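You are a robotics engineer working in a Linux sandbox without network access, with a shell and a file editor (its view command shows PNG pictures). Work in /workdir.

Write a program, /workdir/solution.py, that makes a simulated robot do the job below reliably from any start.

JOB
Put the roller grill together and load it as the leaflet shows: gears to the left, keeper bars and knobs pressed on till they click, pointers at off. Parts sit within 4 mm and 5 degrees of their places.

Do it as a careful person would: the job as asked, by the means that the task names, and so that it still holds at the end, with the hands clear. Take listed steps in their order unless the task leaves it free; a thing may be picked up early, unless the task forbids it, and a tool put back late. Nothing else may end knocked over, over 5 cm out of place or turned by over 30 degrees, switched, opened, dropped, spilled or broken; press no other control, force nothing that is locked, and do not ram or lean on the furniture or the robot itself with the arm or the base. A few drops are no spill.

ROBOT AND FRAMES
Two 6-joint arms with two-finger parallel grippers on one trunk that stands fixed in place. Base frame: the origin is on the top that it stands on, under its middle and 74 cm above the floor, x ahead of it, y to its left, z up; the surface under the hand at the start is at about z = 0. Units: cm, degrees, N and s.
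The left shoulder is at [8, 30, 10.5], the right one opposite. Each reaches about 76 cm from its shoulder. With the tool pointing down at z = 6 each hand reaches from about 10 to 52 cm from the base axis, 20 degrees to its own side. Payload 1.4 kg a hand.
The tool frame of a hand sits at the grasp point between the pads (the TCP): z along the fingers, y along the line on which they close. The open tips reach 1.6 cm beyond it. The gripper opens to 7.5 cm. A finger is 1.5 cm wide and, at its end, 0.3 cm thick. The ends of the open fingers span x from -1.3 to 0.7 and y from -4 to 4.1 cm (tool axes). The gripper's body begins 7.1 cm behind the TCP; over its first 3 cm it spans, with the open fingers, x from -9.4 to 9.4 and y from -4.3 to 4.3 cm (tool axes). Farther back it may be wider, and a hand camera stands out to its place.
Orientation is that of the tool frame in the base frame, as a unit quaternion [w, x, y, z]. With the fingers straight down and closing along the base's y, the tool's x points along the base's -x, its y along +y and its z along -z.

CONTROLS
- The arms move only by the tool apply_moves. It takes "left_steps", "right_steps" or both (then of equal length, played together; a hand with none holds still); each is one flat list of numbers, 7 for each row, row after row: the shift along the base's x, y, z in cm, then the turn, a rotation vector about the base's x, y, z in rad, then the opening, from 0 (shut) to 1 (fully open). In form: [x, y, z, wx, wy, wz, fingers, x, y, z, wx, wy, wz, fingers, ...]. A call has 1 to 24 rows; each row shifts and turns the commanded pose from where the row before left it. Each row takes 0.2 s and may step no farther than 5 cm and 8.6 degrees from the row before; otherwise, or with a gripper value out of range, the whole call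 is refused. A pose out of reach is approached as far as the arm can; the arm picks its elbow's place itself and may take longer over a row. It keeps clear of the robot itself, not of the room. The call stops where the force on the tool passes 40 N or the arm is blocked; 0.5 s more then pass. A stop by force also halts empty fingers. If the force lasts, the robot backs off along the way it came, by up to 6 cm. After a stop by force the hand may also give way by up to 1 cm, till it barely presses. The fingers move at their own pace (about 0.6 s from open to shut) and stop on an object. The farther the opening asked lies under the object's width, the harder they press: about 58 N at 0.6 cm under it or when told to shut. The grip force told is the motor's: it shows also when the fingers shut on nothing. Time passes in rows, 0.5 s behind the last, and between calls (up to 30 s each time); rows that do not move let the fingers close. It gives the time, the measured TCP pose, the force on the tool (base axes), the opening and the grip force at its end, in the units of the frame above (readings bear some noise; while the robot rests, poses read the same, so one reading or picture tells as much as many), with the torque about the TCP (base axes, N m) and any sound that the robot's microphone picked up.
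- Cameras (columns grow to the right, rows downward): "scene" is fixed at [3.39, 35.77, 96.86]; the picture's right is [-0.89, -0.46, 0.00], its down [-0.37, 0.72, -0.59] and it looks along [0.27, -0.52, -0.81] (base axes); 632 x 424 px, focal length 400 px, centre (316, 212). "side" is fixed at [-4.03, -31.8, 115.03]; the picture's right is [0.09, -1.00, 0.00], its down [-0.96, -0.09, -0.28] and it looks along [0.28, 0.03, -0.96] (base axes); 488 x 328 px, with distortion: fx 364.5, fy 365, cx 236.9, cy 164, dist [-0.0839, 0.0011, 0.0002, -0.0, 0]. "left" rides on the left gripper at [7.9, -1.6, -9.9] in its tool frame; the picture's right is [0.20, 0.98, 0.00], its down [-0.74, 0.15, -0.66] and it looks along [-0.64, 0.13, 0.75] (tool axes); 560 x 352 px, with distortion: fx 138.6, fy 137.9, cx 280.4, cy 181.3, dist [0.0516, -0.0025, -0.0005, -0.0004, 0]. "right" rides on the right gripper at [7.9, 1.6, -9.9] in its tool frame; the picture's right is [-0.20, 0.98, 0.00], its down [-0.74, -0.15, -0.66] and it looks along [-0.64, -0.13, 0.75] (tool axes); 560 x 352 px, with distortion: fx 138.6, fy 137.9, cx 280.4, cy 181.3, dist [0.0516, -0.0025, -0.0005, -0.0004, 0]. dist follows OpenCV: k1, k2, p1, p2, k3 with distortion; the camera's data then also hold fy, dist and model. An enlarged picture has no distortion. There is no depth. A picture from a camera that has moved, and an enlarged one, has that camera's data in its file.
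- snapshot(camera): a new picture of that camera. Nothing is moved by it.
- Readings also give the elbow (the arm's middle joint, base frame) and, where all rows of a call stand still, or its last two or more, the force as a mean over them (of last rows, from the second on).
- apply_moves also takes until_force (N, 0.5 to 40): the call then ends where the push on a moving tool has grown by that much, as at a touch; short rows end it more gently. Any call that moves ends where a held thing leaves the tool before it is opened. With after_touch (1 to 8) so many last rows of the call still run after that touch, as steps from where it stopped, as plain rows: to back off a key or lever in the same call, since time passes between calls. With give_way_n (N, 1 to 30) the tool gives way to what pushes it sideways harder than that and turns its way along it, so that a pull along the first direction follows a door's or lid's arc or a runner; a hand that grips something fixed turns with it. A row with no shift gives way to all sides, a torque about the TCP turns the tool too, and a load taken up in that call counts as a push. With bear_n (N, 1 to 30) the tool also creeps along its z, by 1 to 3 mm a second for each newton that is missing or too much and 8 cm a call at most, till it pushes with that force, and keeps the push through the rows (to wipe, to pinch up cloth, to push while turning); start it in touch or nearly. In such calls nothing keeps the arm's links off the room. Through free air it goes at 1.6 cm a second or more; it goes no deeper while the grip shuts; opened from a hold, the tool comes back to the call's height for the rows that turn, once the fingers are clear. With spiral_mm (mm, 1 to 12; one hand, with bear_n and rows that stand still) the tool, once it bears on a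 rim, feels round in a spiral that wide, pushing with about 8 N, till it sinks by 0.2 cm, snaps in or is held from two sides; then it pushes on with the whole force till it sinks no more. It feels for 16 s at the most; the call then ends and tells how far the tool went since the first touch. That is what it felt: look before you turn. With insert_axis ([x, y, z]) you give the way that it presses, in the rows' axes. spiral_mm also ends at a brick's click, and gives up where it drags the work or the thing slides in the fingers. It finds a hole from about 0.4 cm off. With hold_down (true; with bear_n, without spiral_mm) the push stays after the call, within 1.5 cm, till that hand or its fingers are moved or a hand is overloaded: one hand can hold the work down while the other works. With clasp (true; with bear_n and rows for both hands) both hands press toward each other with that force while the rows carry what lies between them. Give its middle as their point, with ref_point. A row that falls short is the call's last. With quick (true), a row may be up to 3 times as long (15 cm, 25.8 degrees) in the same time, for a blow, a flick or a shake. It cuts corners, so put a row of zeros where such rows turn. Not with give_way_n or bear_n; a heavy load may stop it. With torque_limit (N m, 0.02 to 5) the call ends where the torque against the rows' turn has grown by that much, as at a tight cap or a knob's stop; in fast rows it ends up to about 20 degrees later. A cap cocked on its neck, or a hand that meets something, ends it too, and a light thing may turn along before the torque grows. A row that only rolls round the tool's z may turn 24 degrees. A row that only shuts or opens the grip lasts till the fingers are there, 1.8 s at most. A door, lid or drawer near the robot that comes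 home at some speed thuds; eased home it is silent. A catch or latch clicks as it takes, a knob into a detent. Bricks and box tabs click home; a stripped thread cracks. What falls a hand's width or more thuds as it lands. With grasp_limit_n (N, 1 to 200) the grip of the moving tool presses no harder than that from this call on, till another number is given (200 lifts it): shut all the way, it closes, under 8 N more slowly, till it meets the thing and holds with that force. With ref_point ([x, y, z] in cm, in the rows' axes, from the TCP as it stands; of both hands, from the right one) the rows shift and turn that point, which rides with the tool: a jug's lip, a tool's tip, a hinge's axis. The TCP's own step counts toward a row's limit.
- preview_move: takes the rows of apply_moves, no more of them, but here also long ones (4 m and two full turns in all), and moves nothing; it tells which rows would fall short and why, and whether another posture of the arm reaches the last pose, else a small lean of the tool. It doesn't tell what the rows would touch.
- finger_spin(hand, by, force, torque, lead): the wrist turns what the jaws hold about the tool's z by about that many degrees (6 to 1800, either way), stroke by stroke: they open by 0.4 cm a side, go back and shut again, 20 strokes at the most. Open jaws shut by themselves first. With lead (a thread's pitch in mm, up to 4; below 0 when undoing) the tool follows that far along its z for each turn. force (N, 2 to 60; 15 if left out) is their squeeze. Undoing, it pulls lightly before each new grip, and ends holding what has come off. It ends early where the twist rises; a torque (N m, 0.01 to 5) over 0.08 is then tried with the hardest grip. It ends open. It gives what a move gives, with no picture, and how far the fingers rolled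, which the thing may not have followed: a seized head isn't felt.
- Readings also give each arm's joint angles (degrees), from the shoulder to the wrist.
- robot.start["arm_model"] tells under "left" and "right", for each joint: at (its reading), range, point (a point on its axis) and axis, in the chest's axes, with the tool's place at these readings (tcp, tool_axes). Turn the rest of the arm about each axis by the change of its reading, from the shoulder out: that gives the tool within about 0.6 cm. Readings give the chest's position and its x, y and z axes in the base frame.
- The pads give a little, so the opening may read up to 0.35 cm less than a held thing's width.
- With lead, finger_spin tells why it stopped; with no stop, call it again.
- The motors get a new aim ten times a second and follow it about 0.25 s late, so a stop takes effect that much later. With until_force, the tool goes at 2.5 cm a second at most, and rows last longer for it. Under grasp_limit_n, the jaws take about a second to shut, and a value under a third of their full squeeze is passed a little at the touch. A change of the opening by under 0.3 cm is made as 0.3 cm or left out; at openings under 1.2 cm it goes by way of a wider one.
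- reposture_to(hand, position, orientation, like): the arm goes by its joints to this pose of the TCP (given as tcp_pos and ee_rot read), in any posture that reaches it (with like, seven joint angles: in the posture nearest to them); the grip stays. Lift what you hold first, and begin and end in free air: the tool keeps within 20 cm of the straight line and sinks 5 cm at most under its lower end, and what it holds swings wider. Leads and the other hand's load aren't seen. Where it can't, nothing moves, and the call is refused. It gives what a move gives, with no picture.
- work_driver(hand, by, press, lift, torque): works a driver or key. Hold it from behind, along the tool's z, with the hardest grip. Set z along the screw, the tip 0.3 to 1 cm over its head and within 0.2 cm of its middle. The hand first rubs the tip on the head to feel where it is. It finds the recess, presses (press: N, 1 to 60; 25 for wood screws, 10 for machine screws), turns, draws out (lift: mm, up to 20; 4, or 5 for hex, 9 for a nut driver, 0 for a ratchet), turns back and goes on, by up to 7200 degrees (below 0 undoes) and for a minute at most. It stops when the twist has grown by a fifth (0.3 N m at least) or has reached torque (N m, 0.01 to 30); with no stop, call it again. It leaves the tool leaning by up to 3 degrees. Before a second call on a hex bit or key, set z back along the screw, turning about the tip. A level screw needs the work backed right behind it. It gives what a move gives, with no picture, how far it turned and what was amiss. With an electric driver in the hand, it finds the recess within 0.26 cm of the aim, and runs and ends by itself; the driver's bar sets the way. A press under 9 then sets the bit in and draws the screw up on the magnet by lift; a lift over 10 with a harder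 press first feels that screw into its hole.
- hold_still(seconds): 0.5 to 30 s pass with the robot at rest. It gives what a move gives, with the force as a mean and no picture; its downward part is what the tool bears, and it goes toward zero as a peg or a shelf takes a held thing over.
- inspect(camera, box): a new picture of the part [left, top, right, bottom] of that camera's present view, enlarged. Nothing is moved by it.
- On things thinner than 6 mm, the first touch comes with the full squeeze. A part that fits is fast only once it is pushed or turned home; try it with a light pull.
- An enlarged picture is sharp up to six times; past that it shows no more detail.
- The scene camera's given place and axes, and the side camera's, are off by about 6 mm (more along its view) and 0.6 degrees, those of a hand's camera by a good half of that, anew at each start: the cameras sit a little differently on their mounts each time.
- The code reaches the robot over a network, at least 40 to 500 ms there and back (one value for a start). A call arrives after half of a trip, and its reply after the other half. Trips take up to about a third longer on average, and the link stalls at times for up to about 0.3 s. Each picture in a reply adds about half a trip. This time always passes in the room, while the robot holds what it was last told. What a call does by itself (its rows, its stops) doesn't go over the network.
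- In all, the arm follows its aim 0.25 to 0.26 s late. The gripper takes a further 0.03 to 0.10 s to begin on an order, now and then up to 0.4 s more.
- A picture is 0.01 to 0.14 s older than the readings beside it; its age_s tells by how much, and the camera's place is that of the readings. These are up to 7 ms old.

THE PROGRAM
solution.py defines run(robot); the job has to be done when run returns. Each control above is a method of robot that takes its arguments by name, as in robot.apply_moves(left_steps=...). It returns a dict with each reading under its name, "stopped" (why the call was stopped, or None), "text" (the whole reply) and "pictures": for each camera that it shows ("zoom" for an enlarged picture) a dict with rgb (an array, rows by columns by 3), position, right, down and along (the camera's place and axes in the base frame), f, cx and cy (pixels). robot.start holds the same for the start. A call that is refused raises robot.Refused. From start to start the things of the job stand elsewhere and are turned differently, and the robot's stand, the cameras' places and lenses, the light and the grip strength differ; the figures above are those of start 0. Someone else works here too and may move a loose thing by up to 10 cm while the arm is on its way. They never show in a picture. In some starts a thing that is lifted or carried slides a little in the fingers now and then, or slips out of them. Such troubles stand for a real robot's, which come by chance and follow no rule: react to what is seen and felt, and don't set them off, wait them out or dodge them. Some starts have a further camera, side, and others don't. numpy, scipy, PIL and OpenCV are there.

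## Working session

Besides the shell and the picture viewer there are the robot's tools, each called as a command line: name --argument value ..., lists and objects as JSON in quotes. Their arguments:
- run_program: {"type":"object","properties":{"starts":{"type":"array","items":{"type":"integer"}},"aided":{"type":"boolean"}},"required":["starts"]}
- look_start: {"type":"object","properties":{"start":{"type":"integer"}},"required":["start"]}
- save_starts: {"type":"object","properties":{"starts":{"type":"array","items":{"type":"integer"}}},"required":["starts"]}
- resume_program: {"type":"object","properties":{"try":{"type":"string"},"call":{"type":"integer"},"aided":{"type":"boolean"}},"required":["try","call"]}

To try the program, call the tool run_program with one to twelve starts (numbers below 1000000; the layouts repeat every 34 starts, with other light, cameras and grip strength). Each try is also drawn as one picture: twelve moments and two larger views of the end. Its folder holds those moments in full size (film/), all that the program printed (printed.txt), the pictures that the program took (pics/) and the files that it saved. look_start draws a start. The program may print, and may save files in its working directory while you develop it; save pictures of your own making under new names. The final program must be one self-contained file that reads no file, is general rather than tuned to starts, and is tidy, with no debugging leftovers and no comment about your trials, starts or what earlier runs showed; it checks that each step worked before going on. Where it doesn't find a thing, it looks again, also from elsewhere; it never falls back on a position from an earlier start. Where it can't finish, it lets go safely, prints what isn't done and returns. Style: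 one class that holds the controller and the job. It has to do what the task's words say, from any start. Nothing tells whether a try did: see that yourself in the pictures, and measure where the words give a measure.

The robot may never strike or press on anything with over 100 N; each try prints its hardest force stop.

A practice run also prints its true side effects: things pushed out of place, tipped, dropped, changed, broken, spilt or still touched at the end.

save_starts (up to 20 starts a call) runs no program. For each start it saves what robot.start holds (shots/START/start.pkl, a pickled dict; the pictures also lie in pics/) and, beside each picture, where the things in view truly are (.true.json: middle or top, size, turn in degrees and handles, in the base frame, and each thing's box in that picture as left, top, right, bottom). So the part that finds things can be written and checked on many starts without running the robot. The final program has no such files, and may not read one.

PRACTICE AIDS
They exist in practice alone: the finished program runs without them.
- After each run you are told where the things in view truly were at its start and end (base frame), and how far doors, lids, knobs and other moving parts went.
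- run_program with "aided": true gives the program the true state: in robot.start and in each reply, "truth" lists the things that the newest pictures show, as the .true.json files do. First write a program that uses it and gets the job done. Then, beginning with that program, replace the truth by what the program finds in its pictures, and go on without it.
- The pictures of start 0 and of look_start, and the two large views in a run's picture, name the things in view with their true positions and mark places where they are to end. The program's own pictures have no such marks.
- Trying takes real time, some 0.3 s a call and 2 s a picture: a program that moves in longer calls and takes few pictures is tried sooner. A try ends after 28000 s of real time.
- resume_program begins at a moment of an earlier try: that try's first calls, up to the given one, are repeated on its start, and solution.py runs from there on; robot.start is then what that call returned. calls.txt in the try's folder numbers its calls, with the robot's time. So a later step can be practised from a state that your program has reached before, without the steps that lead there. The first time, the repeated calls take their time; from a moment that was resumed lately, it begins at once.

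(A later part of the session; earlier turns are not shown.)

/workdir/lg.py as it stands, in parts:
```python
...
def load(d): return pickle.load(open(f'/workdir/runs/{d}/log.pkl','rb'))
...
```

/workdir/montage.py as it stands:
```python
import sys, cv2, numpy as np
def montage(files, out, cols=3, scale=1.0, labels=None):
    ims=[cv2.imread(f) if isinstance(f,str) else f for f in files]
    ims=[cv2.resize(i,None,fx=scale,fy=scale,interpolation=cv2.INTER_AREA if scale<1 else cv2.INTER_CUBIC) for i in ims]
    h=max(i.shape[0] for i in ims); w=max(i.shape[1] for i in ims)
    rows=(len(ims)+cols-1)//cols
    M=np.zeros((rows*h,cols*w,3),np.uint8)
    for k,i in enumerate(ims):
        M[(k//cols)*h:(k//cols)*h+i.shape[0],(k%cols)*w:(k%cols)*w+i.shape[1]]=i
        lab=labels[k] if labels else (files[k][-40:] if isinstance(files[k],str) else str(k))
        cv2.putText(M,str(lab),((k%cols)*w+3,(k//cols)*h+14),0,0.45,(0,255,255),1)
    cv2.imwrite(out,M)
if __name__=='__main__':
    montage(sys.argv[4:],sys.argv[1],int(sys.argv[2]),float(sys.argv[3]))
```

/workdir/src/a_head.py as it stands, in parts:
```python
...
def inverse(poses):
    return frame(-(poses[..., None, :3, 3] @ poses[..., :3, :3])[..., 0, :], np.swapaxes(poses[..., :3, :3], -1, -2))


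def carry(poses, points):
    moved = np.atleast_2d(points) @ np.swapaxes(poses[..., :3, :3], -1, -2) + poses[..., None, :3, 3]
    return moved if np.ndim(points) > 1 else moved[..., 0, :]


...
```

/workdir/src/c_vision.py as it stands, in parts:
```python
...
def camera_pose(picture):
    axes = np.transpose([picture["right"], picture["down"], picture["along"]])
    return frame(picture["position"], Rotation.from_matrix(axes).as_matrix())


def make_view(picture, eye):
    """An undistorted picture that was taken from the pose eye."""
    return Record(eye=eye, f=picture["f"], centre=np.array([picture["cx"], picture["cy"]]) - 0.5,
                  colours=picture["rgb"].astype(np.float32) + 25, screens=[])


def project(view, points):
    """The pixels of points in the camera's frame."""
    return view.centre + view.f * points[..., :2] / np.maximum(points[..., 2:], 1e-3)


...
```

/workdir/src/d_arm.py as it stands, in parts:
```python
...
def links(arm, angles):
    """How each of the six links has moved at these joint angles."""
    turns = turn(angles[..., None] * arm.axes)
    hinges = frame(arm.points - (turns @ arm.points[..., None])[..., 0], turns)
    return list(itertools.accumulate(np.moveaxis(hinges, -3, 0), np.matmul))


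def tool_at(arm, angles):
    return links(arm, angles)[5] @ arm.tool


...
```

run_program --starts '[9,4]'

```text
start 9: the program ran to its end; ended at 284 s after 229 calls; force stops 2, the hardest at 41 N; side effects: none; picture: runs/011_start9/film.png
truly, at the start (base frame, cm): roller grill middle [34.6, -3.8, 5.6], turned -98.0 degrees; drip pan middle [29.7, -32.3, 1.2], turned -89.0 degrees; steel roller middle [15.0, 29.6, 1.4], turned -98.0 degrees; steel roller middle [28.2, 25.9, 2.7], turned -94.0 degrees; steel roller middle [33.0, 25.5, 2.7], turned -94.0 degrees; steel roller middle [37.8, 25.2, 2.7], turned -94.0 degrees; steel roller middle [42.5, 24.8, 2.7], turned -94.0 degrees; bratwurst middle [49.4, -28.7, 2.1], turned 9.0 degrees; bratwurst middle [50.6, -55.3, 1.1], turned 165.0 degrees; bratwurst middle [50.7, -37.4, 2.1], turned 9.0 degrees; bratwurst middle [54.9, -48.4, 1.1], turned -153.0 degrees; keeper bar middle [29.5, -46.2, 0.7], turned -84.0 degrees; dial knob middle [54.1, 31.8, 1.0], turned -117.0 degrees; keeper bar middle [8.5, -52.6, 0.7], turned 54.0 degrees; dial knob middle [60.7, 38.3, 1.0], turned -22.0 degrees; roller rest middle [33.0, 25.5, 1.4], turned -94.0 degrees
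truly, at the end (base frame, cm): roller grill middle [34.6, -3.8, 5.6], turned -98.0 degrees; drip pan middle [29.7, -32.3, 1.2], turned -89.0 degrees; steel roller middle [15.0, 29.6, 1.4], turned -98.0 degrees; steel roller middle [28.2, 25.9, 2.7], turned -94.0 degrees; steel roller middle [33.0, 25.5, 2.7], turned -94.0 degrees; steel roller middle [37.8, 25.2, 2.7], turned -94.0 degrees; steel roller middle [42.5, 24.8, 2.7], turned -94.0 degrees; bratwurst middle [49.4, -28.7, 2.1], turned 9.0 degrees; bratwurst middle [50.6, -55.3, 1.1], turned 165.0 degrees; bratwurst middle [50.7, -37.4, 2.1], turned 9.0 degrees; bratwurst middle [54.9, -48.4, 1.1], turned -153.0 degrees; keeper bar middle [29.5, -46.2, 0.7], turned -84.0 degrees; dial knob middle [54.1, 31.8, 1.0], turned -117.0 degrees; keeper bar middle [8.5, -52.6, 0.7], turned 54.0 degrees; dial knob middle [60.7, 38.3, 1.0], turned -22.0 degrees; sausage board middle [50.4, -35.2, 1.1], turned 9.0 degrees
 1.0, 0.008]
right_contact_force: [-0.9, 0.2, 0.3]
right_mean force: [-0.14, 0.04, 0.08]
right_moment: [-0.02, -0.03, 0.02]
right_width: 7.5
right_grip_force: 0.1
right_joint angles: [0.6, 23.7, 0.0, 73.7, 81.2, 89.0, 1.0]
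right_elbow: [18.61, -29.9, 34.71]
left joints allow a turn about the tool's z of: [130.0, -120.0]
chest position: [0.01, -0.01, 10.51]
chest axes: [[1.0, 0.0, 0.0], [0.0, 1.0, 0.0], [0.0, 0.0, 1.0]]
head pan, tilt: [-14.8, 52.3]
stops so far: 1, the hardest at 41 N
stopped in row 3 (left hand): the force on the tool passed its limit at 41 N (the readings are from after the stop); the commanded pose is now the measured one
time: 281.2
left_tcp_pos: [16.71, -6.06, 1.87]
left_ee_rot: [0.182, 0.561, 0.796, -0.136]
left_contact_force: [0.1, -0.2, 2.4]
left_mean force: [-4.12, 14.18, 37.09]
left_moment: [0.02, -0.02, 0.0]
left_width: 0.0
left_grip_force: 0.0
left_joint angles: [73.4, 13.4, 0.0, 115.8, 24.5, 90.6, 2.9]
left_elbow: [8.31, 22.21, 36.19]
right_tcp_pos: [39.88, -29.29, 13.36]
right_ee_rot: [0.013, 0.003, 1.0, 0.008]
right_contact_force: [-0.6, -0.4, 0.0]
right_mean force: [0.22, 0.1, -0.2]
right_moment: [-0.01, -0.03, -0.03]
right_width: 7.5
right_grip_force: 0.0
right_joint angles: [0.6, 23.7, 0.0, 73.7, 81.2, 89.0, 1.0]
right_elbow: [18.61, -29.9, 34.71]
left joints allow a turn about the tool's z of: [120.0, -120.0]
chest position: [0.01, -0.01, 10.51]
chest axes: [[1.0, 0.0, 0.0], [0.0, 1.0, 0.0], [0.0, 0.0, 1.0]]
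head pan, tilt: [-14.8, 52.3]
stops so far: 2, the hardest at 41 N
stopped in row 3 (left hand): the force on the tool passed its limit at 41 N (the readings are from after the stop); the commanded pose is now the measured one
time: 283.7
left_tcp_pos: [17.45, -5.7, 5.91]
left_ee_rot: [0.179, 0.558, 0.802, -0.113]
left_contact_force: [-0.1, 0.1, -1.6]
left_moment: [-0.04, 0.05, 0.0]
left_width: 0.0
left_grip_force: 0.1
left_joint angles: [73.0, 11.6, 0.0, 107.7, 36.4, 92.4, 2.8]
left_elbow: [8.1, 23.02, 36.41]
right_tcp_pos: [39.88, -29.3, 13.36]
right_ee_rot: [0.013, 0.003, 1.0, 0.008]
right_contact_force: [0.1, 0.0, -0.1]
right_moment: [0.01, 0.01, -0.03]
right_width: 7.5
right_grip_force: 0.0
right_joint angles: [0.6, 23.7, 0.0, 73.7, 81.2, 89.0, 1.0]
right_elbow: [18.61, -29.9, 34.71]
left joints allow a turn about the tool's z of: [120.0, -120.0]
chest position: [0.01, -0.01, 10.51]
chest axes: [[1.0, 0.0, 0.0], [0.0, 1.0, 0.0], [0.0, 0.0, 1.0]]
head pan, tilt: [-14.8, 52.3]
stops so far: 2, the hardest at 41 N

start 4: the program ran to its end; ended at 224 s after 229 calls; force stops 2, the hardest at 43 N; side effects: none; picture: runs/011_start4/film.png
truly, at the start (base frame, cm): roller grill middle [37.2, -4.1, 5.6], turned -98.0 degrees; drip pan middle [25.2, -32.5, 1.2], turned -94.0 degrees; steel roller middle [26.2, 25.5, 2.7], turned -74.0 degrees; steel roller middle [30.9, 26.8, 2.7], turned -74.0 degrees; steel roller middle [35.5, 28.0, 2.7], turned -74.0 degrees; steel roller middle [40.1, 29.3, 2.7], turned -74.0 degrees; steel roller middle [44.7, 30.6, 2.7], turned -74.0 degrees; bratwurst middle [53.7, -30.5, 2.1], turned -3.0 degrees; bratwurst middle [60.2, -52.0, 1.1], turned 47.0 degrees; bratwurst middle [53.2, -39.3,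 2.1], turned -3.0 degrees; bratwurst middle [48.3, -48.1, 1.5], turned 113.0 degrees; keeper bar middle [28.2, -45.7, 0.7], turned -88.0 degrees; dial knob middle [53.8, 32.8, 1.0], turned -141.0 degrees; keeper bar middle [32.1, -52.7, 0.7], turned -90.0 degrees; dial knob middle [55.6, 43.7, 1.0], turned 45.0 degrees; roller rest middle [35.5, 28.0, 1.4], turned -74.0 degrees
truly, at the end (base frame, cm): roller grill middle [37.2, -4.1, 5.6], turned -98.0 degrees; drip pan middle [25.2, -32.5, 1.2], turned -94.0 degrees; steel roller middle [26.2, 25.5, 2.7], turned -74.0 degrees; steel roller middle [30.9, 26.8, 2.7], turned -74.0 degrees; steel roller middle [35.5, 28.0, 2.7], turned -74.0 degrees; steel roller middle [40.1, 29.3, 2.7], turned -74.0 degrees; steel roller middle [44.7, 30.6, 2.7], turned -74.0 degrees; bratwurst middle [53.7, -30.5, 2.1], turned -3.0 degrees; bratwurst middle [60.2, -52.0, 1.1], turned 47.0 degrees; bratwurst middle [53.2, -39.3, 2.1], turned -3.0 degrees; bratwurst middle [48.3, -48.1, 1.5], turned 113.0 degrees; keeper bar middle [28.2, -45.7, 0.7], turned -88.0 degrees; dial knob middle [53.8, 32.8, 1.0], turned -141.0 degrees; keeper bar middle [32.1, -52.7, 0.7], turned -90.0 degrees; dial knob middle [55.6, 43.7, 1.0], turned 45.0 degrees; sausage board middle [53.3, -37.1, 1.1], turned -3.0 degrees
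79, 24.59, 36.62]
right_tcp_pos: [29.21, -42.97, 12.26]
right_ee_rot: [-0.01, 0.011, 1.0, 0.006]
right_contact_force: [1.1, 0.1, 0.7]
right_mean force: [0.09, -0.28, 0.3]
right_moment: [-0.02, -0.03, 0.01]
right_width: 7.49
right_grip_force: 0.1
right_joint angles: [-25.4, 8.4, 0.0, 96.3, 76.6, 89.8, -24.2]
right_elbow: [11.31, -32.5, 36.6]
left joints allow a turn about the tool's z of: [130.0, -120.0]
chest position: [-0.01, -0.01, 10.48]
chest axes: [[1.0, 0.0, 0.0], [0.0, 1.0, 0.0], [0.0, 0.0, 1.0]]
stops so far: 1, the hardest at 43 N
stopped in row 3 (left hand): the force on the tool passed its limit at 43 N (the readings are from after the stop); the commanded pose is now the measured one
time: 221.7
left_tcp_pos: [16.49, -5.59, 2.48]
left_ee_rot: [0.176, 0.562, 0.798, -0.13]
left_contact_force: [0.0, 1.6, 4.5]
left_mean force: [-4.21, 12.31, 38.06]
left_moment: [0.02, 0.07, -0.01]
left_width: 0.0
left_grip_force: 0.1
left_joint angles: [73.6, 12.5, 0.0, 115.0, 27.1, 90.8, 3.1]
left_elbow: [8.21, 22.6, 36.29]
right_tcp_pos: [29.2, -42.98, 12.25]
right_ee_rot: [-0.01, 0.011, 1.0, 0.006]
right_contact_force: [0.1, -0.2, -0.7]
right_mean force: [0.39, -0.14, 0.34]
right_moment: [-0.01, -0.02, -0.01]
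right_width: 7.49
right_grip_force: 0.1
right_joint angles: [-25.4, 8.4, 0.0, 96.3, 76.6, 89.8, -24.2]
right_elbow: [11.31, -32.5, 36.6]
left joints allow a turn about the tool's z of: [120.0, -120.0]
chest position: [-0.01, -0.01, 10.48]
chest axes: [[1.0, 0.0, 0.0], [0.0, 1.0, 0.0], [0.0, 0.0, 1.0]]
stops so far: 2, the hardest at 43 N
stopped in row 3 (left hand): the force on the tool passed its limit at 42 N (the readings are from after the stop); the commanded pose is now the measured one
time: 223.8
left_tcp_pos: [17.24, -5.9, 6.02]
left_ee_rot: [0.175, 0.56, 0.801, -0.117]
left_contact_force: [-0.1, -0.3, -2.1]
left_moment: [-0.08, 0.08, 0.05]
left_width: 0.0
left_grip_force: 0.0
left_joint angles: [73.1, 11.8, 0.0, 107.2, 36.7, 91.8, 2.8]
left_elbow: [8.1, 22.89, 36.3]
right_tcp_pos: [29.2, -42.98, 12.25]
right_ee_rot: [-0.01, 0.011, 1.0, 0.006]
right_contact_force: [-0.5, 0.0, 0.7]
right_moment: [0.0, 0.03, 0.0]
right_width: 7.49
right_grip_force: 0.1
right_joint angles: [-25.5, 8.4, 0.0, 96.3, 76.6, 89.8, -24.2]
right_elbow: [11.31, -32.5, 36.6]
left joints allow a turn about the tool's z of: [120.0, -120.0]
chest position: [-0.01, -0.01, 10.48]
chest axes: [[1.0, 0.0, 0.0], [0.0, 1.0, 0.0], [0.0, 0.0, 1.0]]
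stops so far: 2, the hardest at 43 N
```

```bash
cd /workdir; cat > load.py <<'EOF'
import pickle,glob,time,sys
for _f in ('a_head','b_shapes','c_vision','d_arm'): exec(open(f'/workdir/src/{_f}.py').read())
from montage import montage
np.set_printoptions(precision=2,suppress=True,linewidth=190)
EOF
cat > t10.py <<'EOF'
exec(open('load.py').read())
for s in (9,4):
    rec,a=pickle.load(open(f'runs/011_start{s}/rec.pkl','rb'))
    E=np.array([r[1] for r in rec if r[0]=='servo'])
    for part in (E[:16],E[16:]):
        print('median miss',np.median(part[:,:,0],0),'max',part[:,:,0].max(0),'xyz rms it0',np.sqrt((part[:,0,1:4]**2).mean(0)),'it4',np.sqrt((part[:,4,1:4]**2).mean(0)),'joint rms',np.sqrt((part[:,0,4:]**2).mean(0)),np.sqrt((part[:,4,4:]**2).mean(0)))
    print(rec[15][2],rec[31][2])
    if s==9:
        print(E[3:6,:,4:])
    for r in [r for r in rec if r[0]=='press'][::2]:
        _,d,aim,q,F,M,p=r; mv=links(a,q); tcp=tool_at(a,q)[:3,3]
        ax=np.array([m[:3,:3]@x for m,x in zip(mv,a.axes)]); pt=np.array([carry(m,x) for m,x in zip(mv,a.points)])
        tau=np.cross(ax,tcp-pt)@F/100+ax@M
        print(d,np.array(p),np.array(F),np.degrees(q-aim),tau)
EOF
python t10.py
```

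```text
median miss [0.23 0.15 0.14 0.15 0.14] max [0.52 0.44 0.48 0.47 0.4 ] xyz rms it0 [0.11 0.16 0.16] it4 [0.1  0.11 0.13] joint rms [0.26 0.26 0.4  0.33 0.35 0.28] [0.16 0.06 0.25 0.16 0.08 0.15]
median miss [0.2  0.14 0.12 0.13 0.14] max [0.35 0.3  0.33 0.37 0.42] xyz rms it0 [0.13 0.13 0.11] it4 [0.11 0.15 0.11] joint rms [0.31 0.17 0.25 0.26 0.33 0.19] [0.13 0.19 0.31 0.16 0.11 0.2 ]
[[-0.47 -1.61 -1.6  -1.21 -1.41 -0.94]
 [ 0.28  1.14  0.45  1.59  1.19  0.94]] [[ 0.01 -1.26 -1.43 -1.67 -1.13 -0.61]
 [ 0.68  1.09  1.09  1.22  0.97  1.32]]
[[[ 0.05 -0.52 -0.08 -0.51 -0.26  0.24]
  [ 0.05 -0.02 -0.08  0.09 -0.06  0.24]
  [ 0.05  0.08  0.02 -0.11 -0.06  0.14]
  [ 0.05 -0.02  0.22 -0.11  0.04  0.04]
  [ 0.05 -0.02 -0.18  0.29 -0.06  0.04]]

 [[ 0.41  0.47 -0.54  0.37 -0.17  0.2 ]
  [-0.09  0.17 -0.44  0.27  0.13 -0.3 ]
  [ 0.21 -0.43  0.36 -0.13 -0.17  0.1 ]
  [-0.19 -0.13  0.26 -0.13  0.23 -0.  ]
  [-0.09  0.07  0.26 -0.03 -0.07 -0.2 ]]

 [[-0.48 -0.01  0.17 -0.26  0.26  0.14]
  [-0.38 -0.01  0.17 -0.16  0.16  0.04]
  [ 0.22  0.19 -0.33  0.14 -0.14 -0.16]
  [-0.08 -0.01 -0.23 -0.06  0.06 -0.06]
  [ 0.22 -0.01  0.57 -0.26  0.06  0.04]]]
0.0 [17.03  7.96  2.56] [0.4 0.6 0. ] [-0.08 -0.   -0.15  0.06  0.1   0.12] [0.13 0.06 0.15 0.12 0.09 0.05]
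1.0 [17.06  7.96  2.23] [0.8 0.1 1.1] [ 0.02 -0.95 -0.84  1.39  0.1   0.12] [ 0.17 -0.2  -0.23  0.05  0.12  0.05]
2.0 [16.96  8.1   1.79] [ 1.6 -0.5  8.9] [-0.08 -1.88 -1.15  2.64  0.1   0.12] [ 0.29 -2.05 -2.01  0.14  0.15  0.06]
3.0 [16.95  8.09  1.75] [-0.6  0.4 16.2] [-0.08 -2.91 -2.37  4.89  0.1   0.12] [-0.08 -3.5  -2.69  0.93 -0.12 -0.02]
4.0 [16.95  8.08  1.72] [ 0.8 -0.5 25.2] [-0.08 -4.12 -3.42  7.25  0.1   0.02] [ 0.12 -5.58 -4.79  1.03  0.06  0.02]
5.0 [16.78  8.33  1.36] [ 0.4  0.8 31.5] [-0.18 -4.83 -4.18  9.51  0.1   0.02] [ 0.18 -6.79 -5.32  1.74  0.04  0.03]
6.0 [17.33  8.3   1.83] [ 1.5 -0.8  6. ] [0. 0. 0. 0. 0. 0.] [ 0.27 -1.45 -1.58 -0.06  0.16  0.01]
0.5 [16.69 -6.04  2.16] [ 0.7 -0.1  0.9] [-0.11  0.03 -0.57  0.92 -0.89  0.08] [ 0.25 -0.29 -0.3  -0.06  0.09  0.01]
1.5 [16.73 -6.1   1.85] [-1.   1.6  8. ] [-0.01 -0.73 -1.35  2.15 -0.89  0.08] [-0.2  -2.62 -1.62  0.02 -0.08 -0.01]
2.5 [16.7  -6.11  1.81] [-1.2  3.4 16. ] [-0.11 -1.67 -2.45  4.29 -0.89  0.08] [-0.09 -5.29 -3.3  -0.02 -0.03  0.02]
3.5 [16.68 -6.08  1.78] [-1.7  8.  20.7] [-0.11 -2.98 -3.07  5.92 -0.79  0.08] [ 0.25 -6.5  -3.05  0.8   0.15  0.05]
4.5 [16.69 -6.08  1.72] [-2.7  8.5 25.2] [-0.11 -4.48 -3.5   7.45 -0.79 -0.02] [-0.07 -8.02 -4.11  0.66 -0.01  0.03]
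5.5 [16.64 -6.01  1.31] [-4.2 12.4 31.2] [-0.21 -5.56 -3.65  8.68 -0.79 -0.02] [-0.19 -9.68 -4.3   1.28 -0.12 -0.03]
6.5 [16.71 -6.06  1.87] [ 0.1 -0.2  2.4] [0. 0. 0. 0. 0. 0.] [ 0.01 -0.86 -0.77 -0.2   0.03  0.01]
median miss [0.21 0.15 0.13 0.14 0.16] max [0.55 0.44 0.48 0.37 0.39] xyz rms it0 [0.1  0.18 0.21] it4 [0.12 0.09 0.1 ] joint rms [0.23 0.24 0.44 0.35 0.28 0.19] [0.17 0.17 0.31 0.23 0.11 0.09]
median miss [0.19 0.11 0.1  0.17 0.14] max [0.37 0.31 0.22 0.3  0.65] xyz rms it0 [0.11 0.11 0.14] it4 [0.14 0.12 0.14] joint rms [0.31 0.23 0.25 0.17 0.26 0.19] [0.14 0.28 0.4  0.18 0.1  0.15]
[[-0.23 -1.67 -1.54 -1.19 -1.03 -0.91]
 [ 0.22  1.3   0.69  1.71  0.91  1.04]] [[-0.35 -1.46 -1.03 -1.28 -1.18 -0.71]
 [ 0.26  0.91  1.15  1.08  0.85  1.02]]
0.0 [17.13  8.2   2.58] [-0.2 -0.1  0. ] [ 0.29 -0.22  0.13  0.19  0.2   0.19] [-0.05 -0.    0.    0.   -0.01 -0.01]
1.0 [17.26  7.82  2.28] [ 0.2 -0.1  2.2] [ 0.09 -0.87 -1.06  1.22  0.2   0.19] [ 0.   -0.44 -0.4   0.13  0.04  0.04]
2.0 [17.19  7.89  1.83] [ 0.8 -0.6  9.7] [ 0.09 -1.4  -1.77  2.66  0.2   0.09] [ 0.11 -2.31 -2.15  0.17  0.06  0.02]
3.0 [17.22  7.88  1.76] [ 0.2 -1.4 19. ] [ 0.19 -2.52 -2.9   4.92  0.2   0.09] [-0.1  -4.49 -4.05  0.43 -0.09 -0.03]
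4.0 [17.12  7.94  1.69] [ 1.3 -1.3 24.3] [-0.01 -3.64 -3.84  7.17  0.2  -0.01] [ 0.18 -5.71 -5.15  0.57  0.08 -0.02]
5.0 [17.08  8.06  1.55] [-0.5 -1.6 30.7] [-0.01 -4.84 -4.6   9.34  0.2  -0.01] [-0.32 -7.13 -6.15  0.95 -0.27 -0.02]
6.0 [17.07  8.14  1.28] [-0.3 -0.1 38.8] [ 0.09 -5.83 -5.38 11.5   0.2  -0.01] [-0.08 -8.91 -7.19  1.56 -0.1  -0.01]
0.0 [16.57 -5.6   2.49] [-1.4  2.7  4.4] [-0.25 -0.25  0.19  1.12 -0.58 -0.15] [-0.2  -1.3  -0.26  0.46 -0.1  -0.03]
1.0 [16.54 -5.6   2.46] [-1.   2.2  8.9] [-0.25 -1.16 -1.13  3.25 -0.58 -0.15] [-0.12 -2.84 -1.67  0.15 -0.09 -0.03]
2.0 [16.51 -5.61  2.4 ] [-1.4  3.9 15.8] [-0.35 -2.06 -2.27  5.39 -0.48 -0.15] [-0.1  -5.02 -2.97  0.27 -0.06 -0.  ]
3.0 [16.55 -5.59  2.36] [-2.5  6.3 22.2] [-0.25 -3.43 -2.83  6.92 -0.58 -0.15] [-0.25 -6.98 -3.89  0.55 -0.12 -0.  ]
4.0 [16.53 -5.59  2.27] [-3.4  8.5 27.6] [-0.25 -4.89 -3.31  8.36 -0.48 -0.25] [-0.32 -8.67 -4.68  0.74 -0.16 -0.02]
5.0 [16.5  -5.53  1.91] [-3.5 11.1 34.5] [-0.25 -5.82 -3.8   9.98 -0.48 -0.25] [ -0.09 -10.76  -5.66   1.    -0.05   0.03]
6.0 [16.49 -5.59  2.48] [0.  1.6 4.5] [0. 0. 0. 0. 0. 0.] [ 0.16 -1.42 -0.77  0.12  0.01  0.  ]
```

```bash
cd /workdir
cat > t11.py <<'EOF'
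exec(open('load.py').read())
ims=[]
for s in (0,2,5,11,14,18,25,26,31,32):
    p=pickle.load(open(f'shots/{s}/start.pkl','rb'))['pictures']['scene']; v=make_view(p,camera_pose(p))
    g=np.stack(np.meshgrid(np.arange(100,-110,-.5),np.arange(90,-30,-.5)),-1)[...,::-1]
    P=np.concatenate([g,0*g[...,:1]],-1); uv=project(v,carry(inverse(v.eye),P.reshape(-1,3))).reshape(*g.shape).astype(np.float32)
    im=cv2.remap(np.ascontiguousarray(p['rgb'][:,:,::-1]),uv[...,0],uv[...,1],1)
    for y in range(-100,101,20): im[::4,min((100-y)*2,419)]=(0,255,0)
    for x in range(-20,91,20): im[(90-x)*2,::4]=(0,255,0)
    ims.append(im)
montage(ims,'m.png',4,1,labels=(0,2,5,11,14,18,25,26,31,32))
EOF
python t11.py
```

```text
(no output)
```

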